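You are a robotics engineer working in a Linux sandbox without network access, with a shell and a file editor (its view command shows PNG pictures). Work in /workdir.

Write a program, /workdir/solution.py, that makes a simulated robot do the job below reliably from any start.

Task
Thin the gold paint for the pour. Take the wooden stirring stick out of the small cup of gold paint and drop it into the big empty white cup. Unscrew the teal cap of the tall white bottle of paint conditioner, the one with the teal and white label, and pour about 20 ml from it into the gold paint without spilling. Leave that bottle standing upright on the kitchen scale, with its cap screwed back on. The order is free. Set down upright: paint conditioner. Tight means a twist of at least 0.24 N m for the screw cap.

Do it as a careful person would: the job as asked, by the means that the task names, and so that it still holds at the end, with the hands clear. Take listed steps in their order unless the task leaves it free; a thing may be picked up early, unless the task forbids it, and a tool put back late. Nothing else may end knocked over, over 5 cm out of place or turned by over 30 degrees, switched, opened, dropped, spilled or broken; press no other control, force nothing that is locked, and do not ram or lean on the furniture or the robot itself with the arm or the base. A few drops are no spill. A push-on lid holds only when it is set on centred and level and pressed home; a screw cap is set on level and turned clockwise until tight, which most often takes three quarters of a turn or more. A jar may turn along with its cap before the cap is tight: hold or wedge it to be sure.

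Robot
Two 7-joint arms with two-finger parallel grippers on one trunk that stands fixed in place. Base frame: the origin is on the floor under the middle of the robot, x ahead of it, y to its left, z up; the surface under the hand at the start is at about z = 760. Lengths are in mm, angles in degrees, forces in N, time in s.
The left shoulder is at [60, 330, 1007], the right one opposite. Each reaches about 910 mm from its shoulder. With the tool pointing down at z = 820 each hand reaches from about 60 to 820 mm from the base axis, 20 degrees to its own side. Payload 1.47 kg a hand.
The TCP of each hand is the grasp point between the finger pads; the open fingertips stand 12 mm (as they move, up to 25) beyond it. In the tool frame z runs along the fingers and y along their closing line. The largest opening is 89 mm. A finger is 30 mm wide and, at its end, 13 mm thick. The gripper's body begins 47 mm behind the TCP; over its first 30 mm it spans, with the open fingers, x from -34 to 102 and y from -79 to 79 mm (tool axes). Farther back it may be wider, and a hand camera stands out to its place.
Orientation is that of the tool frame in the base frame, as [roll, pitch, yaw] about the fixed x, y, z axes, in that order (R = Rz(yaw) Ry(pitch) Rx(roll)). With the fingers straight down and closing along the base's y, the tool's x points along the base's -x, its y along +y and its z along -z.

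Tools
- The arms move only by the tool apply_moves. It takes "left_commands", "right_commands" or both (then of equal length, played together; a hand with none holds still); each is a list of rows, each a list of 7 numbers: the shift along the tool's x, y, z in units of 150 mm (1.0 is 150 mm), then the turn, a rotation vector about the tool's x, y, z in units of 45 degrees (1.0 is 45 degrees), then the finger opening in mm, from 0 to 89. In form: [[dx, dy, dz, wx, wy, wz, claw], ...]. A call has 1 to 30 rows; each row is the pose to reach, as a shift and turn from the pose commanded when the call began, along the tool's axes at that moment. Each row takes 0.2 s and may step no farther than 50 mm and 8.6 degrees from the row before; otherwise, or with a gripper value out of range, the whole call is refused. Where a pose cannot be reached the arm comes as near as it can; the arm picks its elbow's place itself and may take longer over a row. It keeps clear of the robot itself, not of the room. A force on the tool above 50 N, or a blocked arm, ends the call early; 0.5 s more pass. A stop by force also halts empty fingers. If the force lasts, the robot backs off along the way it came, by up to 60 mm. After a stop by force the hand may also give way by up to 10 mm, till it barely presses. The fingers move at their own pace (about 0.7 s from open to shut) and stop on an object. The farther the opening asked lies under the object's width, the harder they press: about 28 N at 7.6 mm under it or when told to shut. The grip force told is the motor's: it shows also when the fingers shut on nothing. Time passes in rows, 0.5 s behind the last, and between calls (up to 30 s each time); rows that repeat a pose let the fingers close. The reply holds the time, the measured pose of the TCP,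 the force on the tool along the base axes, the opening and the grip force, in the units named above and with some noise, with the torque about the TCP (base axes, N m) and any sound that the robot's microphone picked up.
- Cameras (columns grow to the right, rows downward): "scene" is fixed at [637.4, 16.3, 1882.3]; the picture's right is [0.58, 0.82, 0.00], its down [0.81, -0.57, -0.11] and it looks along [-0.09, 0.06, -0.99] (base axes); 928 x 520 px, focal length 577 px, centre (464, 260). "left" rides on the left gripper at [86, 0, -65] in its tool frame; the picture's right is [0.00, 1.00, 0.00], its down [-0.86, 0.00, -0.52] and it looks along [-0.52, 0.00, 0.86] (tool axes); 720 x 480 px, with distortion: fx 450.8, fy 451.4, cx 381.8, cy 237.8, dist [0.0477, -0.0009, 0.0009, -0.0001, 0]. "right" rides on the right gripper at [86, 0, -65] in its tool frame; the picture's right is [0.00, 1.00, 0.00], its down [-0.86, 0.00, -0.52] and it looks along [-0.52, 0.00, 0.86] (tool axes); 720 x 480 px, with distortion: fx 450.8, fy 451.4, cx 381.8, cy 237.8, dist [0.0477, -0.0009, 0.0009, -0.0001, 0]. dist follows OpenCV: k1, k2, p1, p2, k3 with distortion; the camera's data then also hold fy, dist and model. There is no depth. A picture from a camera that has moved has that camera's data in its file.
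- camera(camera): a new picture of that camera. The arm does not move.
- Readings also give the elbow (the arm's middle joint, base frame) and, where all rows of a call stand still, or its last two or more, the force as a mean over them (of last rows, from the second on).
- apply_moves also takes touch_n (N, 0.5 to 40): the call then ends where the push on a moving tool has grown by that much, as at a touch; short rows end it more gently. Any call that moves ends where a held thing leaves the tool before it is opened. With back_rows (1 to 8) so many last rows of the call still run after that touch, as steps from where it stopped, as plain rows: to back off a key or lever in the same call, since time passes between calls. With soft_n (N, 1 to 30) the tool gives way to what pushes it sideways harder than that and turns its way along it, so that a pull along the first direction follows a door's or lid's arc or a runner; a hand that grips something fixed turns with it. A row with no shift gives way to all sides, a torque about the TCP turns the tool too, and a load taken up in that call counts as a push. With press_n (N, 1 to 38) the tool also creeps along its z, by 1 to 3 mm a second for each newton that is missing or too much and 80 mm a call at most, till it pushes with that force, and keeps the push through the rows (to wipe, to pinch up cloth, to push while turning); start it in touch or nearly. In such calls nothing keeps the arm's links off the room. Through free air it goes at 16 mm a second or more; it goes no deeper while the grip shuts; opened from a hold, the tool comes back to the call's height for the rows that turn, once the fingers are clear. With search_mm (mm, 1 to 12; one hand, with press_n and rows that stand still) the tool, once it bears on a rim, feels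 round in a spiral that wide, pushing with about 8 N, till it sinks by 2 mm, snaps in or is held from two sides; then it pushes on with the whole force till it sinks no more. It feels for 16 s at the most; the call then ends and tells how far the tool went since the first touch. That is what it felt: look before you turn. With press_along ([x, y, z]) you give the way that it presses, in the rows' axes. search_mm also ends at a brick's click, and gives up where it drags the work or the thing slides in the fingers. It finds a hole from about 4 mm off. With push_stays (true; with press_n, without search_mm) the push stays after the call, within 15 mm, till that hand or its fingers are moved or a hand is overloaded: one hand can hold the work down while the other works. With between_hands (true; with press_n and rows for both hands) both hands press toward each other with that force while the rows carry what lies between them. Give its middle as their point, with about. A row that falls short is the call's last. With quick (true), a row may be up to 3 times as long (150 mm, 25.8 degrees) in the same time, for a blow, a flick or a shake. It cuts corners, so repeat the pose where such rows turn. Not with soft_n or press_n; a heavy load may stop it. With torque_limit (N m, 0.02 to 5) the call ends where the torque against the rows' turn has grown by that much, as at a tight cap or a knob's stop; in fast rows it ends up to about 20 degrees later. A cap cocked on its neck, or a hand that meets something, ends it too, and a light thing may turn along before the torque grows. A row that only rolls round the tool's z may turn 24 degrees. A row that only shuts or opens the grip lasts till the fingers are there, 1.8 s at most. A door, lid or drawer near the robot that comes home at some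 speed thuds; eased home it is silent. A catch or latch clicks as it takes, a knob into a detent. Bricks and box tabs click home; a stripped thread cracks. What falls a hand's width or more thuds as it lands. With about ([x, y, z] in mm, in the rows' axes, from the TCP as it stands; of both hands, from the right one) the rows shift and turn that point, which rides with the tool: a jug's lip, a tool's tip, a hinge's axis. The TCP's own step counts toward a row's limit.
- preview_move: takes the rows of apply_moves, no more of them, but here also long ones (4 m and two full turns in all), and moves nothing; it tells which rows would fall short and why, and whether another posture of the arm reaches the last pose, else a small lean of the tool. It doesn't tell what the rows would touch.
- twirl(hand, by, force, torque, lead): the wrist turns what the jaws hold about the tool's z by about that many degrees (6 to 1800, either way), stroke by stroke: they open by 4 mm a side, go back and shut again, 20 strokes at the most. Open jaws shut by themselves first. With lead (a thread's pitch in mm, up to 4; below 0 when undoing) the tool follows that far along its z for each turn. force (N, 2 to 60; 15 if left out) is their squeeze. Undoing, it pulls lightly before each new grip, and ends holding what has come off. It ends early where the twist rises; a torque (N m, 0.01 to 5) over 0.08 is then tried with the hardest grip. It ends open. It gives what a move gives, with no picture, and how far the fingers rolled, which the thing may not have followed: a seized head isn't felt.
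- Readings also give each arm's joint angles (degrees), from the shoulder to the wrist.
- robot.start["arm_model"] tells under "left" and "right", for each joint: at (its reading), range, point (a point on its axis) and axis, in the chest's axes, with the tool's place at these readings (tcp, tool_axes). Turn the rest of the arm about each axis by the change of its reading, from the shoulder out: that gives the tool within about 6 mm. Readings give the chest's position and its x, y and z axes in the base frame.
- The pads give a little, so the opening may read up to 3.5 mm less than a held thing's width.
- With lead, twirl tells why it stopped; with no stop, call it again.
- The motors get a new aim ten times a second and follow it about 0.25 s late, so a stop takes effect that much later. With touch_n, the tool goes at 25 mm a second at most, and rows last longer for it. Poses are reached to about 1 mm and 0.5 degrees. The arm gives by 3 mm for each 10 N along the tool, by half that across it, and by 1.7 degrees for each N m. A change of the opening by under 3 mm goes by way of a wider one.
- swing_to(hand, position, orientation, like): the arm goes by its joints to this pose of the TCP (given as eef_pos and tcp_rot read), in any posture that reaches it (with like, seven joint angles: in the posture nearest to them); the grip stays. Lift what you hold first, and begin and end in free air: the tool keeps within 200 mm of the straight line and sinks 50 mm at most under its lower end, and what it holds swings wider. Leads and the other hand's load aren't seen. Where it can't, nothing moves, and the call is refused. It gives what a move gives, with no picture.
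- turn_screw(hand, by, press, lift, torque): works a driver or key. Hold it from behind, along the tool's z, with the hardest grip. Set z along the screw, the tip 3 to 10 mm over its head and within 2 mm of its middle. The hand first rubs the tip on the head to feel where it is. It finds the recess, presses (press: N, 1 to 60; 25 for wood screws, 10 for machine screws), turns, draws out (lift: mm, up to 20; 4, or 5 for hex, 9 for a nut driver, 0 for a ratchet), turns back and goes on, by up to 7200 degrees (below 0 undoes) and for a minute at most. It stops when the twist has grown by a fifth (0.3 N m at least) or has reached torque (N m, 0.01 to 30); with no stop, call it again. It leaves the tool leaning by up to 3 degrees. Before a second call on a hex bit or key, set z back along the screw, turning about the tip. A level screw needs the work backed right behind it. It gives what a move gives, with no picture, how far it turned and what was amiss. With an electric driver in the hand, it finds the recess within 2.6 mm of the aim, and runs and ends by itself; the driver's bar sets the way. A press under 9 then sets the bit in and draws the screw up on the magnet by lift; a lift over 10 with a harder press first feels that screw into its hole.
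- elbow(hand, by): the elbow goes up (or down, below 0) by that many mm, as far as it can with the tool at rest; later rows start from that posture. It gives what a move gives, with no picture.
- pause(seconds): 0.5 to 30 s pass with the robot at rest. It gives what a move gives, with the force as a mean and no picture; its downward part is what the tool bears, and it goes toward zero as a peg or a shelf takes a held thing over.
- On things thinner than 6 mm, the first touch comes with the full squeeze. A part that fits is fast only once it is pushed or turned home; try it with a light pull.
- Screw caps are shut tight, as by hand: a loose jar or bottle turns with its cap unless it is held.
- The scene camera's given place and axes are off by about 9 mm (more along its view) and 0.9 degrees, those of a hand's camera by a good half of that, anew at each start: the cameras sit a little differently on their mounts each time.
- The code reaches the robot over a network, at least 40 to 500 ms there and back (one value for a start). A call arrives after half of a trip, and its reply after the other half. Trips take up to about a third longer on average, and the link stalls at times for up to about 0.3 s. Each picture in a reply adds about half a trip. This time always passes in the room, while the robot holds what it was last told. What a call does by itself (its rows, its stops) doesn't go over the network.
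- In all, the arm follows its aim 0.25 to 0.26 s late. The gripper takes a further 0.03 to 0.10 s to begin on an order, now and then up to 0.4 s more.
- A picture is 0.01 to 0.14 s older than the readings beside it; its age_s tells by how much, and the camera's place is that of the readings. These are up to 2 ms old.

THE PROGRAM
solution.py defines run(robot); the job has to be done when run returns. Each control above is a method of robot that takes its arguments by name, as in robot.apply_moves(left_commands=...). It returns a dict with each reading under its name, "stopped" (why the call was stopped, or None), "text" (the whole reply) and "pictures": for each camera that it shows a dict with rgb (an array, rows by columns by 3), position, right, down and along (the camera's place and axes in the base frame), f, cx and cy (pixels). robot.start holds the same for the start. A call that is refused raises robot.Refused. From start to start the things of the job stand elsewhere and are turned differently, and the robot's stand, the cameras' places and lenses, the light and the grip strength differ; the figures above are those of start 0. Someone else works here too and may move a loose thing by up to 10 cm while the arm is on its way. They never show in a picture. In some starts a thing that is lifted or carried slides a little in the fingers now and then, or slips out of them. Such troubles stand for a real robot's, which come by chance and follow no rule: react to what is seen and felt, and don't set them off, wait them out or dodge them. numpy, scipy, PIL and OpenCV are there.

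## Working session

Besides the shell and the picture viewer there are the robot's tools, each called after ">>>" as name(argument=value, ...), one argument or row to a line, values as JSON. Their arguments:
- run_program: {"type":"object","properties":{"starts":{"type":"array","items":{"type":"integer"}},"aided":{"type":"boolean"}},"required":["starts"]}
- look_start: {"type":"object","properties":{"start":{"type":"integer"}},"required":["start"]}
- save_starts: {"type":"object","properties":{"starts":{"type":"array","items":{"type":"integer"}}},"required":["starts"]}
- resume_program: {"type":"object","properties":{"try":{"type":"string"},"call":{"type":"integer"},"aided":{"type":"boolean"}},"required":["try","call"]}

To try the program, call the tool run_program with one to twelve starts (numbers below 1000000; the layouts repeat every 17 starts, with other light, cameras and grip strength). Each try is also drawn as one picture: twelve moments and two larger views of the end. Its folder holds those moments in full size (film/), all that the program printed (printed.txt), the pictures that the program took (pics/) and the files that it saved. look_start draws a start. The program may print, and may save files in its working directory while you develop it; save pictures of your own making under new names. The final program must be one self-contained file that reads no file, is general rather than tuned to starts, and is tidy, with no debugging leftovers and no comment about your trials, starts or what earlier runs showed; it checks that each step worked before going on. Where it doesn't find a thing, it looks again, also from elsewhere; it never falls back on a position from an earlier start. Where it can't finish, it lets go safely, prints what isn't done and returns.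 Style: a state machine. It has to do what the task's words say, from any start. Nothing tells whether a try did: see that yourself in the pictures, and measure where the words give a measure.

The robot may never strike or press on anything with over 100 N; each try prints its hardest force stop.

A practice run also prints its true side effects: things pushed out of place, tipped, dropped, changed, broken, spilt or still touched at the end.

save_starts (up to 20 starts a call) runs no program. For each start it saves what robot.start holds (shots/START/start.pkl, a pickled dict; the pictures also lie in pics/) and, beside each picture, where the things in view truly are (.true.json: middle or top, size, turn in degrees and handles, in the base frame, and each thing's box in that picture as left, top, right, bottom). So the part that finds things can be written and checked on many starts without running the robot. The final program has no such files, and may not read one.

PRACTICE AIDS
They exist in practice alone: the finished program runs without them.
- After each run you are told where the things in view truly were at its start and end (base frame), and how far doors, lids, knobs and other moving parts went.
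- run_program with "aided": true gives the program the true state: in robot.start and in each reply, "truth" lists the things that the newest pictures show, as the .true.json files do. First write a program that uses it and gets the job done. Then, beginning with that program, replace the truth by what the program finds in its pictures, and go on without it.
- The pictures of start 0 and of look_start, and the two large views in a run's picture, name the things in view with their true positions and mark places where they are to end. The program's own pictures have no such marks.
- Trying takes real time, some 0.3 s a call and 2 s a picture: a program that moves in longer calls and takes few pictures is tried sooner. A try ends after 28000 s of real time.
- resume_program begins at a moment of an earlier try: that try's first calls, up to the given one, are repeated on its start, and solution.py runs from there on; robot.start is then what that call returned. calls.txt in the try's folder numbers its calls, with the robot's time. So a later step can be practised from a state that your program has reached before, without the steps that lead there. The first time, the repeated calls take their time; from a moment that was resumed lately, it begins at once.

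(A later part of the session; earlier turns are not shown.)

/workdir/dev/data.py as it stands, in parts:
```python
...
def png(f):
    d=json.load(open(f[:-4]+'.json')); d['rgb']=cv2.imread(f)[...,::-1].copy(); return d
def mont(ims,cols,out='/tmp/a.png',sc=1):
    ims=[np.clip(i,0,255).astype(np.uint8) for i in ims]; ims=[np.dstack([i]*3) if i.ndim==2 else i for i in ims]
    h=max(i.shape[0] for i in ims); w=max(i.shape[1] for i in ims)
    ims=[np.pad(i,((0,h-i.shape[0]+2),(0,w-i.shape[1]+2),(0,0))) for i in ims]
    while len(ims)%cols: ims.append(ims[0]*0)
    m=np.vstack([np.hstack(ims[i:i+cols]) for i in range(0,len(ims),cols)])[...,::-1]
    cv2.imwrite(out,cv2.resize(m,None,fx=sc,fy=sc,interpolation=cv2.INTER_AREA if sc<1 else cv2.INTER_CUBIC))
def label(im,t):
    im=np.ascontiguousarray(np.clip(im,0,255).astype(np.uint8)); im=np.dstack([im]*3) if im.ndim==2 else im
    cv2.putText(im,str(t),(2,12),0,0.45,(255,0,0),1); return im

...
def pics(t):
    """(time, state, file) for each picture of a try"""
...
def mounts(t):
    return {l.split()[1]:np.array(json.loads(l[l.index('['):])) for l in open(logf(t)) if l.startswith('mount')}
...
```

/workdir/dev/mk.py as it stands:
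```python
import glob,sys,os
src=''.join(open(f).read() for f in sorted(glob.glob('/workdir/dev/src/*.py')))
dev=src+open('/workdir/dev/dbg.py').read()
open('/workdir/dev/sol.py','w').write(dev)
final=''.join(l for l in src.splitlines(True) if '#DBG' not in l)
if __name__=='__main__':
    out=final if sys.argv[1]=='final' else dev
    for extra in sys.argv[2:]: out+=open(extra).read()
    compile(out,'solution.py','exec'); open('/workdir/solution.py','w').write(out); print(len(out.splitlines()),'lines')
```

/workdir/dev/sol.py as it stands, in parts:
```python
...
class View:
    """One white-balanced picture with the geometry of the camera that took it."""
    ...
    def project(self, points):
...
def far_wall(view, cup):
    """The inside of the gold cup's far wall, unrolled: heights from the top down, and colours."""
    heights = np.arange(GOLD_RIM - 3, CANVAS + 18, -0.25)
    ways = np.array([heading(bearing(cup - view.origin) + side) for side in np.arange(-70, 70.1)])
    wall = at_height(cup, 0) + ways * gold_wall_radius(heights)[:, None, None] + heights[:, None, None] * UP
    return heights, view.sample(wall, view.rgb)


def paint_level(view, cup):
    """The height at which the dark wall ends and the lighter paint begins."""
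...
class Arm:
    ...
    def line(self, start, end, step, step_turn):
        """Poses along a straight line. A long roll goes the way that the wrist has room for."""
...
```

```bash
cd /workdir; sed -n 1,360p dev/src/d_job.py
```

```text
# ---------------------------------------------------------------- the job

WANTED = 20.0  # ml, and about as many grams
MENISCUS = 2.1  # ml that the paint's edge doesn't show
TILT_STEP = 0.45  # the least that the arm follows; it lets about 5 ml run
GRIP_HEIGHT = 128.0  # of the left hand over the bottle's foot
GRIP_DEPTH = 1.5  # of the left TCP beyond the bottle's axis
HANG = GRIP_HEIGHT + 38  # room under the left hand for the bottle, should it slide down
CARRY = CANVAS + HANG + 6
PAN_AHEAD = 104.0  # from the display's middle to the pan's
TIGHT = 0.4  # N m


def level_grip(azimuth, tilt=0.0):
    """The left tool's axes on the bottle, camera down; a tilt tips the mouth to the right."""
    return turn(heading(azimuth), tilt) @ frame(heading(azimuth), -UP)


class Spout:
    """The left tool's poses that tip the bottle over a cup, clear of the canvas."""

    def __init__(self, cup, azimuth):
        self.cup, self.azimuth = cup, azimuth
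        self.mouth = np.array([GRIP_HEIGHT + 5 - MOUTH_HEIGHT, 0.0, 0.0])  # in the tool's axes, until it is seen

    def pose(self, tilt):
        lip = level_grip(self.azimuth, 83) @ (self.mouth - [0, MOUTH_RADIUS, 0])
        cos, sin = np.cos(np.radians(max(tilt, 18))), np.sin(np.radians(max(tilt, 18)))
        height = CANVAS + max(HANG * cos + BOTTLE_RADIUS * sin + 2, 101.0)
        return at_height(self.cup + 3 * heading(self.azimuth + 90) - lip, height), level_grip(self.azimuth, tilt)

    def sweep(self, start, end, step):
        return [self.pose(tilt) for tilt in np.linspace(start, end, int(abs(end - start) / step) + 2)[1:]]

    def doorstep(self):
        """The pose by which the upright bottle goes round the cup."""
        position, axes = self.pose(0)
        return position - 150 * heading(self.azimuth), axes


class Job:
    """The state machine. Each state does one step, checks it and names the next state."""

    def __init__(self, robot):
        self.robot = robot
        readings = dict(robot.start)
        self.left, self.right = Arm(robot, "left", readings), Arm(robot, "right", readings)
        self.gold_cup = self.big_cup = self.scale = self.spout = None
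        self.stick_foot = None  # in the right tool's axes
        self.level = None  # of the paint before any pouring
        self.full_weight = None
        self.poured = 0.0
        self.pours = 0
        self.first_drop = 79.0  # a tilt at which nothing runs yet
        self.capped = True
        self.bottle = self.fallen = self.stood = None
        self.cap = self.cap_in_hand = self.tight_height = None
        self.todo = ["stick in the big cup", "20 ml poured", "bottle on the scale", "cap screwed on"]

    def run(self):
        state, failures = "calibrate", Counter()
        for _ in range(70):
            if state == "finished" or failures[state] >= 5:
                break
            log("==", state, self.left.readings["time_s"])  #DBG
            try:
                state = getattr(self, state)()
            except (Trouble, ValueError, cv2.error) as trouble:
                print(f"{state}: {trouble}")
                failures[state] += 1
                if isinstance(trouble, Lost):
                    state = f"recover_{trouble.thing}"
        if state != "finished":
            print(f"Giving up at the step '{state}'.")
            self.let_go()
        print("Not done: " + ", ".join(self.todo) + "." if self.todo else f"Done, with {self.poured:.0f} ml poured.")

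    def mark(self, item, done=True):
        self.todo = [other for other in self.todo if other != item] + ([] if done else [item])

    # ------------------------------------------------------------ looking for things

    def scene(self):
        return View(self.robot.camera(camera="scene")["pictures"]["scene"])

    def spot(self, finder, name):
        """Roughly where a thing is: by the scene camera, past the arms if need be, or by a hand's."""
        place = finder(self.scene())
        if place is not None:
            return place
        free = [arm for arm in (self.right, self.left) if arm is self.right or arm.claw > 0 and arm.position[2] > CLEAR - 50]
        for arm in free:
            arm.park()
        place = finder(self.scene())
        for arm in free:
            for x, y in ((480, 380), (480, 80), (780, 20), (760, 330)):
                if place is None:
                    target = np.array([x, y * arm.side, TABLE])
                    arm.swing(*viewing(target, arm.outwards(target), 85, 480))
                    place = finder(arm.look())
            if place is None:
                arm.park()
        if place is None:
            raise Trouble(f"the {name} isn't to be seen")
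        return place

    @property
    def pan(self):
        return on_scale(self.scale, PAN_AHEAD, 0.0)

    def look_at_scale(self):
        """Bring the right camera over the display and find the scale anew."""
        scale = self.scale
        for _ in range(3):
            if scale is None:
                scale = self.spot(find_scale, "scale")
            display = at_height(scale, PAN)
            pose = viewing(display, scale[2] - 75, 117.5, 360, 3.6)
            if apart(self.right.position, pose[0]) > 5:
                self.right.travel(*pose)
            view = self.right.look()
            scale = fit_display(view, scale)
            scale = find_scale(view, display) if scale is None else scale
            if scale is not None and apart(scale, display) < 35:
                self.scale = scale
                return view
        raise Trouble("the scale's display isn't to be seen")

    # ------------------------------------------------------------ the stick

    def calibrate(self):
        self.right.calibrate()
        self.right.park()
        self.left.calibrate()
        self.left.park()
        return "take_stick"

    def inspect_paint(self):
        """Look into the gold cup from two sides; gives the stick that leans in it, or None."""
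        arm = self.right
        arm.open()
        if arm.position[2] < GOLD_RIM + 90:
            arm.move(arm.position - 45 * arm.axes[:, 2], step=15)
        arm.rise()
        cup, views = self.spot(find_gold_cup, "gold paint"), []
        for side in (-22, 24):
            pose = arm.first_in_reach(viewing(cup + 6 * UP, arm.outwards(cup) + side, dip, 220, 4) for dip in (68, 60, 52))
            if not views:
                arm.swing(at_height(pose[0] - 60 * heading(arm.outwards(cup)), CLEAR), pose[1])
            arm.move(*pose)
            views.append(arm.look())
            before, cup = cup, find_gold_cup(views[-1], cup)
            if cup is None or apart(cup, before) > (60, 4)[len(views) - 1]:
                raise Trouble("the gold paint isn't where it was seen")
        self.gold_cup, self.level = cup, np.mean([paint_level(view, cup) for view in views])
        return find_stick(views, cup)

    def take_stick(self):
        arm = self.right
        stick = self.inspect_paint()
        log("gold", self.gold_cup, "level", self.level, "stick", getattr(find_stick, "d", None))  #DBG
        if stick is None:
            raise Trouble("the stick isn't to be seen in the gold paint")
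        top, along = stick
        grasp, axes = arm.first_in_reach(self.stick_grasps(top, along))
        arm.claw = 40.0
        arm.place(grasp - 45 * axes[:, 2], axes)
        cup = find_gold_cup(arm.look(settle=False), self.gold_cup)
        if cup is None or apart(cup, self.gold_cup) > 3:
            raise Trouble("the gold paint has been moved")
        arm.move(grasp - 12 * axes[:, 2], axes, step=12)
        if arm.move(grasp, axes, step=4, touch=3):
            raise Trouble("the fingers met something at the stick")
        self.grip_stick(top, along)
        arm.move(grasp + 40 * along, axes, step=8)
        arm.move(grasp + 60 * along + 70 * UP, axes, step=12)
        return "drop_stick"

    def grip_stick(self, top, along):
        arm = self.right
        arm.grip("stick", 1, 14)
        self.stick_foot = arm.axes.T @ (top - STICK_LENGTH * along - arm.position), arm.axes.T @ along

    def stick_grasps(self, top, along):
        """Poses that pinch the stick's top, by its edges where the arm can, else by its faces."""
        across = unit(np.cross(UP, along))
        outwards = self.right.outwards(top)
        for closing in sorted((across, np.cross(along, across)), key=lambda way: abs(way @ heading(outwards, 42))):
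            for dip in (42, 36, 28):
                wish = heading(outwards, dip)
                axes = frame(wish - closing * (wish @ closing), UP)
                axes = frame(axes[:, 2], np.cross(closing * np.sign(closing @ axes[:, 1]), axes[:, 2]))
                yield top - 20 * along - 20 * axes[:, 2], axes

    def drop_stick(self):
        arm = self.right
        arm.rise(CLEAR - 40)
        rim = self.spot(find_big_cup, "big cup")
        foot, along = self.stick_foot
        dip = np.clip(90 - np.degrees(np.arctan2(along[0], -along[2])), 30, 110)
        choices = (pointing(arm.outwards(rim) + side, dip) for side in (0, 30, 60))
        hover, axes = arm.first_in_reach((rim + 85 * UP - axes @ foot, axes) for axes in choices)
        if dip < 45:
            arm.swing(at_height(hover, CLEAR + 40), axes)
        for _ in range(4):
            arm.move(rim + 85 * UP - axes @ foot, axes, step=30)
            before, rim = rim, find_big_cup(arm.look(), rim)
            if rim is None:
                raise Trouble("the big cup isn't where it was seen")
            if apart(rim, before) < 8:
                break
        else:
            raise Trouble("the big cup doesn't stay in place")
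        log("big cup", rim)  #DBG
        self.big_cup, hover = rim, arm.position
        low = rim - 75 * UP - axes @ foot
        arm.move(rim + 15 * UP - axes @ foot, axes, step=20)
        if arm.move(at_height(low, max(low[2], BIG_RIM + 36)), axes, step=5, touch=3):
            raise Trouble("the stick met something over the big cup")
        arm.open(35)
        arm.move(hover, axes)
        view = arm.look()
        rim = find_big_cup(view, rim)
        if rim is None or not holds_stick(view, rim):
            raise Lost("stick", "doesn't show in the big cup")
        self.mark("stick in the big cup")
        return "take_bottle"

    def recover_stick(self):
        """Find out where the stick has fallen: back into the paint, into the big cup or elsewhere."""
        arm = self.right
        if self.inspect_paint() is not None:
            return "take_stick"
        arm.park()
        rim = self.spot(find_big_cup, "big cup")
        arm.swing(*viewing(rim, arm.outwards(rim), 90, 280, 5))
        view = arm.look()
        self.big_cup = find_big_cup(view, rim)
        if self.big_cup is None:
            raise Trouble("the big cup isn't where it was seen")
        if not holds_stick(view, self.big_cup):
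            return "pick_up_stick"
        self.mark("stick in the big cup")
        return "take_bottle"

    def pick_up_stick(self):
        arm = self.right
        arm.open(26)
        arm.park()
        stick = find_lying_stick(self.scene(), before=View(self.robot.start["pictures"]["scene"]))
        log("lying", stick, find_lying_stick.s)  #DBG
        for go in (arm.swing, arm.move):
            if stick is not None:
                go(*arm.first_in_reach(viewing(stick[0], arm.outwards(stick[0]), dip, 380, 5) for dip in (90, 82, 74)))
                stick = find_lying_stick(arm.look(), stick[0])
                log("lying", stick, find_lying_stick.s)  #DBG
        if stick is None:
            raise Trouble("the stick isn't to be seen")
        grasp, axes = arm.first_in_reach(self.flat_stick_grasps(*stick))
        arm.swing(at_height(grasp, CLEAR), axes)
        arm.move(at_height(grasp, CANVAS + 60), axes)
        if not arm.move(at_height(grasp, TABLE + 15), axes, step=3, touch=3):
            raise Trouble("the fingers didn't reach the stick")
        log("pinch", arm.position, arm.reading("force"))  #DBG
        along = unit(at_height(axes[:, 0], 0))
        self.grip_stick(at_height(stick[0] + STICK_LENGTH / 2 * along, arm.position[2] - 28), along)
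        arm.move(arm.position + 60 * UP, step=12)
        return "drop_stick"

    def flat_stick_grasps(self, middle, bare):
        """Poses clear of the cups that pinch a lying stick with the fingers' corners; their flat ends ride over it."""
        for along in (bare, -bare):
            grasp = middle + 18 * along
            hand = grasp + np.outer([0, 40, 80], along)
            if all(apart(point, self.gold_cup) > 70 and apart(point, self.big_cup) > 115 for point in hand):
                yield grasp, frame(-UP, along) @ turn([0, 1, 0], -18)

    # ------------------------------------------------------------ the bottle

    def take_bottle(self):
        arm = self.left
        if arm.position[2] < CLEAR - 50:
            self.withdraw_left()
        if self.scale is None:
            self.look_at_scale()
        self.right.travel(at_height(self.pan + [-60, -230, 0], CLEAR), pointing(-40, 90))
        foot = at_height(self.spot(find_cap, "bottle"), TABLE)
        azimuth = np.clip(arm.outwards(foot) - 65, -95, -50)
        ahead, axes = heading(azimuth), level_grip(azimuth)
        arm.swing(foot + (GRIP_HEIGHT + 250) * UP - 140 * ahead, axes, FROM_THE_SIDE)
        cap = find_cap(self.scene(), foot)
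        if cap is not None and apart(cap, foot) > 15:
            raise Trouble("the bottle has been moved")
        arm.move(foot + GRIP_HEIGHT * UP - 140 * ahead, axes)
        self.close_in(foot, axes, by_cap=True)
        return "set_on_scale"

    def close_in(self, foot, axes, by_cap):
        """Look at the bottle from in front of it, go in and grip it."""
        arm, ahead = self.left, axes[:, 2]
        for _ in range(6):
            view = arm.look()
            foot = find_cap_from_below(view, foot) if by_cap else foot
            foot = None if foot is None else find_bottle_sides(view, foot)
            if foot is None:
                raise Trouble("the bottle isn't where it was seen")
            offset = axes.T @ (foot + GRIP_HEIGHT * UP - arm.position)
            log("bottle", foot, offset)  #DBG
            if abs(offset[1]) < 4 and 60 < offset[2] < 80:
                break
            arm.move(foot + GRIP_HEIGHT * UP - (70 if abs(offset[1]) < 35 else 130) * ahead, axes, step=25)
        else:
            raise Trouble("the bottle doesn't stay in place")
        grasp = foot + GRIP_HEIGHT * UP + GRIP_DEPTH * ahead
        arm.move(grasp - 47 * ahead, axes, step=12)
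        arm.place(grasp - 32 * ahead, axes, step=8, tolerance=0.8)
        if arm.move(grasp, axes, step=3, touch=3) and apart(arm.position, grasp) > 4:
            raise Trouble("a finger met the bottle")
        self.grip_bottle()

    def grip_bottle(self):
        self.left.grip("bottle", NARROWEST["bottle"], 87.5)
        self.stood = self.left.position, self.left.axes

    def withdraw_left(self):
        arm = self.left
        arm.open()
        arm.move(arm.position - 24 * arm.axes[:, 2], step=6)
        arm.move(arm.position - 60 * arm.axes[:, 2], step=20)
        arm.rise(CLEAR + 50)

    def set_on_scale(self):
        arm = self.left
        height = max(arm.position[2], PAN + HANG)
        if height > arm.position[2] + 5:
            arm.carry(at_height(arm.position, height))
        for _ in range(4):
            self.right.rise()
            arm.carry(at_height(self.pan, height), level_grip(arm.outwards(self.pan) - 22))
            self.look_at_scale()
            if apart(arm.position, self.pan) < 6:
                break
        else:
            raise Trouble("the scale doesn't stay in place")
        if not arm.move(at_height(arm.position, PAN + GRIP_HEIGHT - 22), step=3, touch=5):
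            raise Trouble("the bottle didn't meet the scale")
        log("set down", arm.position, arm.reading("opening"))  #DBG
        arm.open()
        self.bottle = arm.position - GRIP_DEPTH * arm.axes[:, 2]
        self.mark("bottle on the scale")
        return "unscrew" if self.capped else "weigh"

    def hold_bottle(self):
        """Take hold of the bottle that stands on the scale between the open fingers."""
        arm = self.left
        if arm.load is None:
            deeper = np.clip((self.bottle - arm.position) @ arm.axes[:, 2] + GRIP_DEPTH, 0, 10)
            grasp = at_height(arm.position + deeper * arm.axes[:, 2], PAN + GRIP_HEIGHT)
```

```bash
cd /workdir; sed -n 360,720p dev/src/d_job.py; cat dev/dbg.py; cat dev/x_sab.py; cat dev/x_head.py
```

```text
            grasp = at_height(arm.position + deeper * arm.axes[:, 2], PAN + GRIP_HEIGHT)
            log("hold", grasp - arm.position)  #DBG
            if np.linalg.norm(grasp - arm.position) > 2:
                arm.move(grasp, step=2, touch=3)
            self.grip_bottle()

    def recover_bottle(self):
        """The bottle has slid down between the fingers and stands under them: take it afresh."""
        arm = self.left
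        if self.fallen is None:
            if angle_between(arm.axes[:, 0], -UP) > 25:
                raise Trouble("the bottle has fallen while tipped")
            on_canvas = arm.reading("opening") > 60 and arm.position[2] > CANVAS + GRIP_HEIGHT + 25
            level = PAN if apart(arm.position, self.pan) < 85 else CANVAS if on_canvas else TABLE
            self.fallen = at_height(arm.position, level), level_grip(bearing(arm.axes[:, 2]))
        foot, axes = self.fallen
        self.right.rise()
        arm.open()
        arm.rest(1.0)
        arm.move(at_height(foot - 70 * axes[:, 2], arm.position[2]), axes, step=8)
        if arm.move(at_height(arm.position, foot[2] + GRIP_HEIGHT), axes, step=8, touch=4):
            raise Trouble("the hand met something beside the bottle")
        self.close_in(foot, axes, by_cap=False)
        self.fallen = None
        arm.carry(at_height(arm.position, foot[2] + HANG))
        return "set_on_scale"

    # ------------------------------------------------------------ the cap

    def over_cap(self, top):
        """Look down on the cap, wherever it is on the level of this top, until the hand is over it."""
        arm = self.right
        arm.open(52)
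        for _ in range(4):
            axes = pointing(arm.outwards(top), 90)
            if apart(arm.position, top) > 30:
                arm.travel(top + 60 * UP, axes)
            else:
                arm.move(top + 60 * UP, axes, step=20)
            view = arm.look()
            before, top = top, find_cap(view, top, 130, top[2])
            log("cap", top, None if top is None else fit_cap(view, top))  #DBG
            if top is None:
                break
            if apart(top, before) < 12:
                return top, axes, view
        raise Lost("cap", "isn't where it was")

    def reach_cap(self, top, axes, depth):
        arm = self.right
        arm.place(top + 28 * UP, axes, step=12, tolerance=0.8)
        if arm.move(top + depth * UP, axes, step=4, touch=4):
            raise Trouble("a finger met something at the cap")

    def unscrew(self):
        arm = self.right
        self.bottle, axes, _ = self.over_cap(at_height(self.left.position, PAN + CAP_TOP))
        self.hold_bottle()
        view = arm.look(settle=False)
        top = find_cap(view, self.bottle, 20, PAN + CAP_TOP)
        if top is None:
            raise Trouble("the cap isn't on the bottle")
        self.bottle, height = top, fit_cap(view, top)[2]
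        self.tight_height = self.tight_height or height
        loose = height > self.tight_height + 2.5
        self.reach_cap(top, axes, 7 if loose else 3)
        self.mark("cap screwed on", False)
        if not (loose and self.lift_cap()) and "come off" not in arm.twirl(-1080, 1.0):
            raise Trouble("the cap hasn't come off")
        arm.load, self.capped = "cap", False
        return "put_cap_down"

    def lift_cap(self):
        """Pull lightly at a cap that stands high on the neck; gives whether it has come off."""
        self.right.grip("cap", 30, 40)
        return not self.right.move(self.right.position + 16 * UP, step=2, touch=12)

    def free_spot(self):
        """A place on the table to the right of the scale, away from the big cup."""
        rim = find_big_cup(self.scene(), self.big_cup)
        self.big_cup = self.big_cup if rim is None else rim
        spots = [at_height(on_scale(self.scale, PAN_AHEAD + x, y), TABLE)
                 for x in range(-130, 111, 20) for y in range(-160, -421, -20) if x < 40 or y > -320]
        return max(spots, key=lambda spot: min(apart(spot, self.big_cup), 200) - 0.2 * apart(spot, self.pan))

    def put_cap_down(self):
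        arm = self.right
        if apart(arm.position, self.pan) < 60:
            arm.move(arm.position + 30 * UP, step=8)
        spot = self.free_spot()
        axes = pointing(arm.outwards(spot), 90)
        arm.travel(spot + 50 * UP, axes)
        if not arm.move(spot + 14 * UP, axes, step=2.5, touch=3):
            raise Trouble("the cap didn't meet the table")
        log("cap down", arm.position)  #DBG
        arm.open(52)
        self.cap = spot + CAP_HEIGHT * UP
        arm.move(self.cap + 60 * UP, step=20)
        return "weigh" if "20 ml poured" in self.todo else "take_cap"

    def take_cap(self):
        arm = self.right
        self.cap, axes, view = self.over_cap(self.cap)
        if shows_hollow(view, self.cap):
            raise Trouble("the cap lies upside down")
        self.reach_cap(self.cap, axes, 7.5)
        arm.grip("cap", 30, 40)
        self.cap_in_hand = arm.axes.T @ (self.cap - arm.position) * [1, 0, 1]
        return "screw_on"

    def read_scale(self):
        readings = []
        for _ in range(4):
            grams = read_display(self.look_at_scale(), self.scale)
            if grams is not None and grams > 200:
                readings.append(grams)
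                if len(readings) > 1 and abs(readings[-1] - readings[-2]) <= 1:
                    log("grams", readings)  #DBG
                    return np.mean(readings[-2:])
        raise Trouble("the scale shows no steady weight of the bottle")

    def weigh(self):
        self.left.open()
        weight = self.read_scale()
        self.full_weight = self.full_weight or weight
        self.poured = self.full_weight - weight
        if self.poured < WANTED - 3.5 and self.pours < 4:
            return "carry_to_paint"
        self.mark("20 ml poured", abs(self.poured - WANTED) <= 4)
        return "take_cap"

    def screw_on(self):
        arm = self.right
        self.hold_bottle()
        mouth = at_height(self.left.position, PAN + MOUTH_HEIGHT)
        axes = pointing(arm.outwards(mouth), 90)
        arm.travel(mouth + 70 * UP, axes)
        view = arm.look()
        mouth = find_mouth(view, mouth, UP, 15 * np.eye(3)[:2])
        held = find_held_cap(view, arm.position, arm.axes)
        log("mouth", mouth, find_mouth.s, "held", getattr(find_held_cap, "d", None), self.cap_in_hand, self.left.position)  #DBG
        if mouth is None:
            raise Trouble("the bottle's mouth isn't to be seen")
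        if held is not None and (np.any(np.abs(held[0] - self.cap_in_hand) > [3, 4, 6]) or angle_between(held[1], -UP) > 8):
            print("screw_on: the cap has slid in the fingers")
            return "put_cap_down"
        seat = at_height(mouth, PAN + CAP_TOP + THREAD_PITCH) - axes @ self.cap_in_hand
        arm.place(seat + 18 * UP, axes, step=12)
        touched = arm.move(seat - 7 * UP, axes, step=2, touch=3)
        log("touched", touched, arm.position - seat)  #DBG
        if touched and arm.position[2] > seat[2] + 4:
            arm.feel_in()
            log("felt in", arm.position - seat)  #DBG
        if not touched or arm.position[2] > seat[2] + 4:
            raise Trouble("the cap didn't go onto the neck")
        self.capped = True
        return "tighten"

    def tighten(self):
        arm = self.right
        top = at_height(self.left.position, PAN + CAP_TOP)
        if arm.load is None:
            self.reach_cap(*self.over_cap(top)[:2], 3)
        if "torque" not in arm.twirl(720, TIGHT):
            raise Trouble("the cap isn't tight yet")
        top, _, view = self.over_cap(top)
        log("tight", fit_cap(view, top)[2], self.tight_height)  #DBG
        if fit_cap(view, top)[2] > self.tight_height + 2:
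            print("tighten: the cap has jammed above its seat")
            return "unscrew"
        self.mark("cap screwed on")
        return "clear_hands"

    def recover_cap(self):
        """Find out where the cap is: on the bottle's neck or somewhere round it."""
        arm = self.right
        arm.open(52)
        top = at_height(self.left.position, PAN + CAP_TOP)
        arm.travel(top + 60 * UP, pointing(arm.outwards(top), 90))
        if find_cap(arm.look(), top, 15, top[2]) is not None:
            return "unscrew"
        arm.park()
        top = self.spot(lambda view: find_cap(view, top=TABLE + CAP_HEIGHT), "cap")
        if apart(top, self.left.position) < 130:
            raise Trouble("the cap lies too near the bottle for the hand")
        arm.travel(top + 110 * UP, pointing(arm.outwards(top), 90))
        top = fit_cap(arm.look(), top)
        log("loose cap", top)  #DBG
        if top is None:
            raise Trouble("the cap isn't where it was seen")
        level = min((TABLE, PAN, CANVAS), key=lambda level: abs(level + CAP_HEIGHT - top[2]))
        self.cap = at_height(top, level + CAP_HEIGHT)
        return "weigh" if "20 ml poured" in self.todo else "take_cap"

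    # ------------------------------------------------------------ the pour

    def watch_paint(self):
        """Bring the right camera to the gold cup and find the cup anew."""
        arm = self.right
        for _ in range(3):
            if self.gold_cup is None:
                self.gold_cup = self.spot(find_gold_cup, "gold paint")
            cup = self.gold_cup
            pose = arm.first_in_reach(viewing(cup, arm.outwards(cup) + side, 54, 215, -1) for side in (32, 22, 10))
            if apart(arm.position, pose[0]) > 5:
                arm.travel(pose[0] + 70 * UP, pose[1])
                self.gold_cup = find_gold_cup(arm.look(), cup)
                if self.gold_cup is None or apart(self.gold_cup, cup) > 12:
                    continue
                arm.move(*pose)
            self.gold_cup = find_gold_cup(arm.look(), cup)
            if self.gold_cup is not None and apart(self.gold_cup, cup) < 12:
                return self.gold_cup
        raise Trouble("the gold paint doesn't stay in place")

    def plan_spout(self, cup):
        """The way to hold the bottle that leaves the elbow and the wrist the most room."""
        def strain(spout):
            joints = self.left.linkage.solve(*spout.pose(84), (15, 65, 10, 60, 160, 40, -60))
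            return np.inf if joints is None else max((joints[4] - 150) / 25, (60 - joints[3]) / 35)

        spout = min((Spout(cup, self.left.outwards(cup) + side) for side in range(-12, 9, 2)), key=strain)
        if strain(spout) == np.inf:
            raise Trouble("the gold paint is out of the left arm's reach")
        return spout

    def carry_to_paint(self):
        arm = self.left
        self.hold_bottle()
        self.spout = self.plan_spout(self.watch_paint())
        log("spout", self.spout.cup, self.spout.azimuth)  #DBG
        self.mark("bottle on the scale", False)
        arm.carry(at_height(arm.position, CARRY))
        arm.carry(*self.spout.doorstep())
        cup = find_gold_cup(self.right.look(settle=False), self.gold_cup, 10)
        if cup is None:
            raise Trouble("the gold paint has been moved")
        arm.carry(*self.spout.pose(0))
        return "pour"

    def pour(self):
        arm, spout = self.left, self.spout
        try:
            arm.follow(spout.sweep(0, 60, 6) + spout.sweep(60, 70, 4))
            self.aim(self.right.look(), (22, 22, 18))
            log("aim", spout.cup, spout.mouth, find_mouth.s)  #DBG
            if spout.mouth[0] > GRIP_HEIGHT + 18 - MOUTH_HEIGHT:
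                raise Trouble("the bottle has slid in the fingers and needs a new grip")
            arm.follow(spout.sweep(70, self.first_drop, 3))
            self.pours += 1
            self.dose()
        except Lost:
            raise
        except Trouble as trouble:
            print(f"pour: {trouble}")
        return "stand_up"

    def aim(self, view, spans):
        """Find the cup and the bottle's mouth, and let the spout follow; gives True if they have moved."""
        arm, spout = self.left, self.spout
        expected = arm.position + arm.axes @ spout.mouth
        ways = frame(expected - view.origin, UP).T[:len(spans)] * np.array(spans)[:, None]
        cup, mouth = find_gold_cup(view, spout.cup, 20), find_mouth(view, expected, -arm.axes[:, 0], ways, 0.6)
        if cup is None or mouth is None:
            raise Trouble("the cup and the bottle's mouth aren't both in sight")
        moved = len(spans) == 3 or max(apart(cup, spout.cup), apart(mouth, expected)) > 3
        if moved:
            spout.cup, spout.mouth = cup, arm.axes.T @ (mouth - arm.position)
        return moved

    def dose(self):
        """Tip until a thin stream runs, keep it gentle and watch the paint rise, until it is time to tip back."""
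        arm, spout = self.left, self.spout
        tilt, changed, whites, record = self.first_drop, 0.0, [], []
        while tilt < 92:
            view = self.right.look(settle=False)
            moved, now, step = self.aim(view, (14, 14)), arm.readings["time_s"], TILT_STEP
            whites.append(white_area(view, spout.cup))
            if record or whites[0] < 0.5 < whites[-1] - 0.5 or stream_width(view, spout.cup) > 0.4:
                volume = gold_volume(self.level, paint_level(view, spout.cup)) + MENISCUS
                if not record:
                    self.first_drop, changed = tilt - TILT_STEP, now
                record.append((now, max(volume, record[-1][1] - 1 if record else self.poured - 2)))
                times, volumes = np.array([entry for entry in record if entry[0] > now - 5]).T
                rate = np.clip(np.polyfit(times - now, volumes, 1)[0], 0, 4) if len(times) > 1 else 0.0
                period = np.median(np.diff(times)) if len(times) > 1 else 1.0
                surge = now - changed < 3
                remaining = (WANTED - volumes[-1]) / max(rate, 1.8 if surge else 1.0) - (0.2 + 0.6 * period)
                note("dose t %.1f tilt %.2f is %.2f V %.1f r %.1f w %.2f a %.0f" % (now, tilt, angle_between(-arm.axes[:, 0], UP), volume, rate, stream_width(view, spout.cup), whites[-1]), spout.mouth, round(find_mouth.s, 2))  #DBG
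                if remaining < 0.7 * period or now - record[0][0] > 45:
                    log("stop V %.1f r %.1f period %.1f rem %.1f after %.0f s" % (volumes[-1], rate, period, remaining, now - record[0][0]))  #DBG
                    time.sleep(float(np.clip(remaining, 0, period)))
                    return
                step = 0.0
                if not surge and not 0.8 < rate < 2.4:
                    step, changed = np.copysign(TILT_STEP, 1.5 - rate), now
                    tilt = angle_between(-arm.axes[:, 0], UP)
            if step or moved:
                tilt += step
                arm.follow([spout.pose(tilt)])
            else:
                arm.rest()

    def stand_up(self):
        arm, spout = self.left, self.spout
        tilt = angle_between(-arm.axes[:, 0], UP)
        if tilt > 72:
            arm.follow(spout.sweep(tilt, 72, 5) + [spout.pose(72)] * 4)
            log("after V %.1f" % gold_volume(self.level, paint_level(self.right.look(settle=False), spout.cup)))  #DBG
        if tilt > 3:
            arm.follow(spout.sweep(min(tilt, 72), 0, 6))
        arm.carry(*spout.doorstep())
        return "set_on_scale"

    # ------------------------------------------------------------ the end

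    def clear_hands(self):
        self.look_at_scale()
        if self.left.position[2] < CLEAR - 50:
            self.withdraw_left()
        self.mark("bottle on the scale", False)
        self.read_scale()
        self.mark("bottle on the scale")
        return "finished"

    def let_go(self):
        """Set down what the hands hold and take them away."""
        for step in (self.empty_right, self.empty_left):
            try:
                step()
            except Trouble as trouble:
                print(f"let_go: {trouble}")

    def empty_right(self):
        arm = self.right
        if arm.load == "cap":
            self.put_cap_down()
        elif arm.load:
            arm.move(at_height(arm.position, TABLE + 25), step=4, touch=2)
        arm.open(52)
        arm.park()

    def empty_left(self):
        arm = self.left
        if arm.load and apart(arm.position, self.stood[0]) > 5:
            if self.spout and apart(arm.position, self.spout.cup) < 150:
                self.stand_up()
            arm.carry(at_height(self.stood[0], CARRY), self.stood[1])
        if arm.load and arm.move(self.stood[0] - 10 * UP, step=3, touch=5):
            self.mark("bottle on the scale", apart(arm.position, self.pan) < 40)
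        if arm.position[2] < CLEAR - 50:
            self.withdraw_left()


def run(robot):
    with warnings.catch_warnings():
        warnings.simplefilter("ignore")
        Job(robot).run()

# ---- development only
import time as _time
_T0=_time.time()
np.set_printoptions(precision=1,suppress=True,linewidth=200)
def note(*a):
    with open('log.txt','a') as f: print(*a,file=f)
def log(*a):
    note(*a)
    if a and str(a[0]).startswith(('stop V','after V','grams','lying','pinch','loose','SAB','felt')): print(*a,flush=True)
def log_reply(arm,control,r):
    h=arm.hand
    with open('moves.txt','a') as f: f.write('%6.1f %5.0f %s %s %s %s F%s op %.1f %.0f q%s\n'%(r['time_s'],_time.time()-_T0,h[0],'cam' if r.get('pictures') else 'call',r[h+'_eef_pos'],r[h+'_tcp_rot'],r[h+'_force'],r[h+'_opening'],r[h+'_grip_force'],np.round(r[h+'_joint angles']).astype(int).tolist()))
    if r.get('pictures'): return
    for l in r['text'].split('\n'):
        if l.strip() and not any(k in l for k in('_eef_pos','_tcp_rot','t_force','_ft_torque','_opening','_grip_force','_joint angles','_elbow','chest ','time_s','joints allow','mean force','changed by as much','strokes:')): note('   >> %.1f'%r['time_s'],l[:200])

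KEYS={351.9:100,331.2:101,353.2:102,311.5:103,341.4:104,341.7:105,339.4:106,344.9:107,337.0:108,345.3:109,329.6:110,301.9:111,323.7:112,336.8:113,340.3:114,359.4:115}
def let_slip(arm,secs=1.0):
    load=arm.load; log('SAB drop',load,arm.position)
    arm.open(89 if load=='bottle' else 50); arm.rest(secs); arm.claw=0.0; arm.follow([(arm.position,arm.axes)]*2); arm.load=load
def hook(cls,name,cond,act):
    old=getattr(cls,name); st={'done':False}
    def new(self,*a,**k):
        if not st['done'] and cond(self,*a,**k):
            st['done']=True; act(self,*a,**k)
        return old(self,*a,**k)
    setattr(cls,name,new)
def part(share):
    def act(arm,position,*a,**k):
        p=arm.position+(np.array(position)-arm.position)*share
        (Arm.carry if arm.load=='bottle' else Arm.move)(arm,p); let_slip(arm)
    return act
def run(robot):
    k=KEYS.get(round(robot.start['left_eef_pos'][0],1)); job=Job(robot); print('case',k)
    far=lambda a,p,d=100: apart(a.position,p)>d
    if k==100: hook(Arm,'move',lambda a,p,*r,**kw:a.load=='stick' and p[2]-a.position[2]>60,part(0.3))
    if k==101: hook(Arm,'move',lambda a,p,*r,**kw:a.load=='stick' and far(a,p),part(0.1))
    if k in(102,112): hook(Arm,'move',lambda a,p,*r,**kw:a.load=='stick' and far(a,p),part(0.45))
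    if k in(103,113): hook(Arm,'move',lambda a,p,*r,**kw:a.load=='stick' and far(a,p),part(0.7))
    if k==106: hook(Arm,'carry',lambda a,p,*r,**kw:not job.capped and far(a,p) and a.position[0]<600,part(0.55))
    if k==107: hook(Arm,'move',lambda a,p,*r,**kw:a.load=='cap' and p[2]-a.position[2]>20,part(0.8))
    if k==114: hook(Arm,'move',lambda a,p,*r,**kw:a.load=='cap' and job.pours and p[2]-a.position[2]>100,part(0.17))
    if k==115: hook(Arm,'move',lambda a,p,*r,**kw:a.load=='cap' and far(a,p),part(0.8))
    if k==111: hook(Arm,'carry',lambda a,p,*r,**kw:job.pours and far(a,p),part(0.5))
    with warnings.catch_warnings():
        warnings.simplefilter("ignore")
        job.run()

import pickle as _p, base64 as _b
def resumed(robot,mounts):
    extra=_p.loads(_b.b64decode(EXTRA))
    for k,v in extra.items():
        if k not in robot.start: robot.start[k]=v; print('added',k)
    job=Job(robot); job.right.mount,job.left.mount=map(np.array,mounts)
    return job
EXTRA=b'gASVWwcAAAAAAAB9lCiMCWFybV9tb2RlbJR9lCiMBGxlZnSUfZQojAJhdJRdlChHQFFKPXCj1wpHwD9j1wo9cKRHwDuj1wo9cKRHQFx3rhR64UhHwCwKPXCj1wpHQFeYUeuFHrhHwGEA9cKPXClljAVyYW5nZZRdlChdlChHwGXgAAAAAABHQGXgAAAAAABlXZQoR8BdAAAAAAAAR0BdgAAAAAAAZV2UKEfAZeAAAAAAAEdAZeAAAAAAAGVdlChHwAgAAAAAAABHQGagAAAAAABlXZQoR8Bl4AAAAAAAR0Bl4AAAAAAAZV2UKEfAV8AAAAAAAEdAZkAAAAAAAGVdlChHwGXgAAAAAABHQGXgAAAAAABlZYwFcG9pbnSUXZQoXZQoR0BOAAAAAAAAR0B0oAAAAAAARwAAAAAAAAAAZV2UKEdATgAAAAAAAEdAdKAAAAAAAEcAAAAAAAAAAGVdlChHQBbMzMzMzM1HQH2JmZmZmZpHQG9DMzMzMzNlXZQoR0BFTMzMzMzNR0B7wzMzMzMzR0BxJMzMzMzNZV2UKEdAcpMzMzMzM0dAbBAAAAAAAEdAd3gAAAAAAGVdlChHQHKTMzMzMzNHQGwQAAAAAABHQHd4AAAAAABlXZQoR0B1/mZmZmZmR0BleZmZmZmaR0BxaAAAAAAAZWWMBGF4aXOUXZQoXZQoRwAAAAAAAAAARwAAAAAAAAAAR7/wAAAAAAAAZV2UKEc/7eg+QlruY0c/1sVtXPqs2kcAAAAAAAAAAGVdlChHP8e36Q/5ckdHv98mF8G9pRJHv+tRgqmTC+FlXZQoRz/l++dsi0OWRz/l7fpD/lySR7/O7L+xW1c/ZV2UKEe/5vXCj1wo9kc/5igkC3gDR0e/s47zTWoWHmVdlChHP+Y4hllK9PFHP+cG9pRGc4JHAAAAAAAAAABlXZQoRwAAAAAAAAAARwAAAAAAAAAARz/wAAAAAAAAZWWMBnNsaWRlc5RdlCiJiYmJiYmJZYwDdGNwlF2UKEdAdf5mZmZmZkdAZXmZmZmZmkdAYBZmZmZmZmWMCXRvb2xfYXhlc5RdlChdlChHv/AAAAAAAABHPxo24uscQy1HAAAAAAAAAABlXZQoRz8aNuLrHEMtRz/wAAAAAAAARwAAAAAAAAAAZV2UKEcAAAAAAAAAAEcAAAAAAAAAAEe/8AAAAAAAAGVldYwFcmlnaHSUfZQoaAVdlChHQEe0euFHrhRHwC1HrhR64UhHwCJcKPXCj1xHQFpXrhR64UhHwAJ64UeuFHtHQFZFwo9cKPZHwGGtwo9cKPZlaAddlChdlChHwGXgAAAAAABHQGXgAAAAAABlXZQoR8BdAAAAAAAAR0BdgAAAAAAAZV2UKEfAZeAAAAAAAEdAZeAAAAAAAGVdlChHwA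gAAAAAAABHQGagAAAAAABlXZQoR8Bl4AAAAAAAR0Bl4AAAAAAAZV2UKEfAV8AAAAAAAEdAZkAAAAAAAGVdlChHwGXgAAAAAABHQGXgAAAAAABlZWgQXZQoXZQoR0BOAAAAAAAAR8B0oAAAAAAARwAAAAAAAAAAZV2UKEdATgAAAAAAAEfAdKAAAAAAAEcAAAAAAAAAAGVdlChHQCPMzMzMzM1HwHgIAAAAAABHQHG4AAAAAABlXZQoR0BJAAAAAAAAR8B2FMzMzMzNR0ByiZmZmZmaZV2UKEdAdAszMzMzM0fAYbAAAAAAAEdAdwmZmZmZmmVdlChHQHQLMzMzMzNHwGGwAAAAAABHQHcJmZmZmZplXZQoR0B3wZmZmZmaR8BXhmZmZmZmR0Bw+ZmZmZmaZWVoGV2UKF2UKEcAAAAAAAAAAEcAAAAAAAAAAEc/8AAAAAAAAGVdlChHv+eO801qFh5HP+WoWHk92X9HAAAAAAAAAABlXZQoR7/F5prULDyfR7/H0h/y5I6KRz/u9cKPXCj2ZV2UKEe/4+nhsImgJ0c/6QSBbwBo3Ec/pKIznA6+4GVdlChHP+kFUyYXwb5HP+PxQSBbwBpHv5BIFvAGjbllXZQoR7/j8hLXcxj8Rz/pBiTdLxqgRwAAAAAAAAAAZV2UKEe/Gjbi6xxDLUcAAAAAAAAAAEe/8AAAAAAAAGVlaCJdlCiJiYmJiYmJZWgkXZQoR0B3wZmZmZmaR8BXjMzMzMzNR0BeczMzMzMzZWgmXZQoXZQoR7/wAAAAAAAARz8qNuLrHEMtRz8aNuLrHEMtZV2UKEc/Kjbi6xxDLUc/8AAAAAAAAEcAAAAAAAAAAGVdlChHvxo24uscQy1HAAAAAAAAAABHv/AAAAAAAABlZXV1jA5jaGVzdCBwb3NpdGlvbpRdlChHAAAAAAAAAABHgAAAAAAAAABHQI94AAAAAABljApjaGVzdCBheGVzlF2UKF2UKEc/8AAAAAAAAEe/Kjbi6xxDLUcAAAAAAAAAAGVdlChHPyo24uscQy1HP/AAAAAAAABHAAAAAAAAAABlXZQoRwAAAAAAAAAARwAAAAAAAAAARz/wAAAAAAAAZWV1Lg=='
```

```bash
cd /workdir/dev; cp -r src src_v3; python3 mk.py final; python3 lint.py; ls ../runs | tail -20; ls ../runs/*021* | head -30
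```

```text
1509 lines
undefined set()
unused defs {'recover_stick', 'recover_bottle', 'recover_cap'}
unused names {'_'}
unused attrs set()
unknown attrs set()
longest line 129
019_start109
019_start110
019_start200
019_start201
019_start202
019_start203
019_start204
019_start205
020_start102
021_start100
021_start101
021_start102
021_start103
021_start106
021_start107
021_start111
021_start112
021_start113
021_start114
021_start115
../runs/021_start100:
calls.txt
film
film.png
log.txt
moves.txt
pics
printed.txt
solution.py

../runs/021_start101:
calls.txt
film
film.png
log.txt
moves.txt
pics
printed.txt
solution.py

../runs/021_start102:
calls.txt
film
film.png
log.txt
moves.txt
pics
printed.txt
solution.py
```

```bash
cd /workdir/runs; for t in 021_start101 021_start106; do echo "#### $t"; grep -E "^(dose|stop|after|grams|aim|gold|spout|SAB)" $t/log.txt | cut -c1-140; done
```

```text
#### 021_start101
gold [825.9  32.2 858. ] level 831.5 stick (array([ 785.6,    4.5,  900.9, -144.8,   56.3,   48.6]), 0.4551953195421969)
SAB drop stick [ 347.6 -453.8 1116.3]
grams [624, 624]
spout [825.5  32.1 858. ] -33.253394187817385
aim [825.6  32.2 858. ] [-96.6   3.3   0.1] 0.98532665
dose t 381.2 tilt 83.05 is 82.80 V 11.8 r 0.0 w 0.93 a 40 [-96.6   3.3   0.1] 0.87
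dose t 383.2 tilt 83.05 is 82.80 V 13.0 r 0.6 w 2.03 a 50 [-96.6   3.3   0.1] 0.87
dose t 385.3 tilt 83.05 is 82.80 V 13.4 r 0.4 w 0.19 a 46 [-96.6   3.3   0.1] 0.86
dose t 387.2 tilt 83.25 is 83.10 V 13.8 r 0.2 w 0.31 a 49 [-96.6   3.3   0.1] 0.83
dose t 389.3 tilt 83.25 is 83.10 V 14.9 r 0.4 w 1.36 a 56 [-96.6   3.3   0.1] 0.86
dose t 391.1 tilt 83.55 is 83.80 V 16.5 r 0.7 w 1.89 a 64 [-96.6   3.3   0.1] 0.83
stop V 16.5 r 0.7 period 2.0 rem 0.6 after 10 s
after V 18.1
grams [613, 613]
spout [825.7  32.2 858. ] -33.24103318837048
aim [825.7  32.1 858. ] [-97.2   3.7   0.7] 0.98497564
dose t 486.3 tilt 82.60 is 82.50 V 20.6 r 0.0 w 2.40 a 79 [-97.2   3.7   0.7] 0.86
stop V 20.6 r 0.0 period 1.0 rem -1.1 after 0 s
after V 18.9
grams [612, 612]
spout [825.8  32.2 858. ] -33.23756851663912
aim [825.7  32.2 858. ] [-97.1   3.5   1.3] 0.9852306
dose t 584.9 tilt 83.05 is 83.40 V 21.4 r 0.0 w 0.57 a 56 [-97.1   3.5   1.3] 0.84
stop V 21.4 r 0.0 period 1.0 rem -1.6 after 0 s
after V 20.6
grams [610, 610]
spout [825.9  32.2 858. ] -33.234680126630856
aim [825.9  32.1 858. ] [-96.2   3.2   1.3] 0.9869157
dose t 685.2 tilt 83.50 is 83.90 V 24.4 r 0.0 w 3.01 a 94 [-96.2   3.2   1.3] 0.83
stop V 24.4 r 0.0 period 1.0 rem -3.2 after 0 s
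after V 24.4
grams [606, 606]
grams [610, 610]
#### 021_start106
gold [824.3  33.  858. ] level 832.0 stick (array([ 784.6,    5.4,  901.8, -145. ,   56.6,   47.6]), 0.6329852581023756)
grams [624, 624]
spout [822.2  32.2 858. ] -33.34273264144886
SAB drop bottle [629.9  92.3 971.9]
grams [623, 623]
spout [823.1  33.  858. ] -33.26724469603333
aim [823.  33. 858.] [-100.6    4.5   -1.8] 0.98261297
dose t 453.1 tilt 79.45 is 79.10 V -1.3 r 0.0 w 1.07 a 37 [-100.6    4.5   -1.8] 0.88
dose t 455.5 tilt 79.45 is 79.10 V -1.3 r 0.0 w 0.90 a 40 [-100.6    4.5   -1.8] 0.91
dose t 458.0 tilt 79.45 is 79.10 V -0.9 r 0.0 w 0.76 a 38 [-100.6    4.5   -1.8] 0.92
dose t 460.2 tilt 79.55 is 79.50 V -0.9 r 0.1 w 0.64 a 33 [-100.6    4.5   -1.8] 0.93
dose t 462.7 tilt 79.55 is 79.50 V -0.9 r 0.0 w 0.58 a 32 [-100.6    4.5   -1.8] 0.94
dose t 464.8 tilt 79.95 is 80.30 V -0.9 r 0.0 w 0.55 a 33 [-100.6    4.5   -1.8] 0.93
dose t 467.2 tilt 79.95 is 80.20 V -0.9 r 0.0 w 0.70 a 31 [-100.6    4.5   -1.8] 0.94
dose t 469.4 tilt 80.65 is 80.70 V -0.9 r 0.0 w 0.43 a 31 [-100.6    4.5   -1.8] 0.95
dose t 472.1 tilt 80.65 is 80.70 V -0.6 r 0.1 w 0.00 a 32 [-100.6    4.5   -1.8] 0.96
dose t 474.3 tilt 81.15 is 81.20 V -0.6 r 0.1 w 0.00 a 31 [-100.6    4.5   -1.8] 0.96
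dose t 476.8 tilt 81.15 is 81.10 V -0.2 r 0.1 w 1.12 a 37 [-100.6    4.5   -1.8] 0.96
dose t 479.0 tilt 81.55 is 81.40 V -0.6 r 0.0 w 0.00 a 32 [-100.6    4.5   -1.8] 0.97
dose t 481.4 tilt 81.55 is 81.40 V -0.6 r 0.0 w 0.00 a 31 [-100.6    4.5   -1.8] 0.97
dose t 483.7 tilt 81.85 is 82.00 V -0.2 r 0.1 w 0.05 a 33 [-100.6    4.5   -1.8] 0.96
dose t 486.2 tilt 81.85 is 82.00 V -0.6 r 0.0 w 0.00 a 32 [-100.6    4.5   -1.8] 0.95
dose t 488.4 tilt 82.45 is 82.20 V -0.2 r 0.0 w 0.00 a 32 [-100.6    4.5   -1.8] 0.91
dose t 491.0 tilt 82.45 is 82.20 V -0.2 r 0.1 w 0.29 a 32 [-100.6    4.5   -1.8] 0.88
dose t 493.2 tilt 82.65 is 82.90 V 0.2 r 0.1 w 2.55 a 51 [-100.6    4.5   -1.8] 0.9
dose t 495.9 tilt 82.65 is 82.90 V 0.6 r 0.2 w 1.93 a 84 [-100.6    4.5   -1.8] 0.9
dose t 498.0 tilt 83.35 is 83.10 V 1.3 r 0.2 w 2.39 a 73 [-100.6    4.5   -1.8] 0.87
dose t 500.5 tilt 83.35 is 83.10 V 2.1 r 0.3 w 1.27 a 68 [-100.6    4.5   -1.8] 0.87
stop V 2.1 r 0.3 period 2.3 rem 16.3 after 47 s
after V 0.0
grams [620, 620]
spout [823.   33.2 858. ] -33.255759740438535
aim [823.   33.2 858. ] [-94.6   3.9  -3.2] 0.9820632
dose t 627.8 tilt 83.05 is 82.80 V 3.3 r 0.0 w 1.58 a 54 [-91.8   7.8  -7.2] 0.84
dose t 630.2 tilt 83.05 is 82.80 V 3.6 r 0.2 w 2.25 a 78 [-91.8   7.8  -7.2] 0.81
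dose t 632.7 tilt 83.05 is 82.80 V 3.6 r 0.1 w 2.92 a 96 [-91.8   7.8  -7.2] 0.81
dose t 634.9 tilt 83.25 is 83.40 V 3.3 r 0.0 w 2.93 a 96 [-91.8   7.8  -7.2] 0.84
dose t 637.4 tilt 83.25 is 83.40 V 6.8 r 0.7 w 2.24 a 79 [-91.8   7.8  -7.2] 0.83
dose t 639.6 tilt 83.85 is 83.70 V 7.6 r 0.9 w 2.59 a 74 [-91.8   7.8  -7.2] 0.79
dose t 642.2 tilt 83.85 is 83.70 V 10.8 r 0.9 w 1.69 a 76 [-91.8   7.8  -7.2] 0.81
dose t 644.7 tilt 83.85 is 83.70 V 12.9 r 0.8 w 2.09 a 72 [-91.8   7.8  -7.2] 0.81
dose t 647.2 tilt 83.85 is 83.70 V 12.5 r 0.0 w 1.77 a 68 [-91.8   7.8  -7.2] 0.82
dose t 649.3 tilt 84.15 is 84.30 V 13.7 r 0.2 w 2.44 a 92 [-91.8   7.8  -7.2] 0.8
dose t 651.8 tilt 84.15 is 84.30 V 16.3 r 0.8 w 3.16 a 116 [-91.8   7.8  -7.2] 0.79
dose t 654.5 tilt 84.15 is 84.30 V 21.4 r 1.9 w 1.59 a 61 [-91.8   7.8  -7.2] 0.8
stop V 21.4 r 1.9 period 2.7 rem -2.6 after 27 s
after V 21.1
grams [599, 599]
grams [603, 603]
```

```bash
cd /workdir/dev; cat > t30.py <<'E'
from data import *
import mk; from sol import *
t=sys.argv[1]; t0,t1=float(sys.argv[2]),float(sys.argv[3]); cup=np.array(eval(sys.argv[4]),float)
M=mounts(t); ims=[]
for tm,s,f in pics(t):
    if t0<=tm<=t1 and 'right' in f:
        v=View(png(f),M['right']); c=v.project(cup).astype(int)
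        lv=paint_level(v,cup); h,col=far_wall(v,cup)
        crop=cv2.resize(v.rgb[max(c[1]-110,0):c[1]+70,c[0]-80:c[0]+80],None,fx=1.6,fy=1.6)
        w=cv2.resize(col*1.5,(256,160)); r=int((h[0]-lv)/0.25); cv2.line(w,(0,r*160//len(h)),(12,r*160//len(h)),(255,0,0),1)
        ims.append(label(np.vstack([crop,w]),'%.1f lv %.1f'%(tm,lv)))
mont(ims[:12],6)
E
python3 t30.py 021_start101 372 397 "[825.6,32.2,858]"
```

```text
(no output)
```

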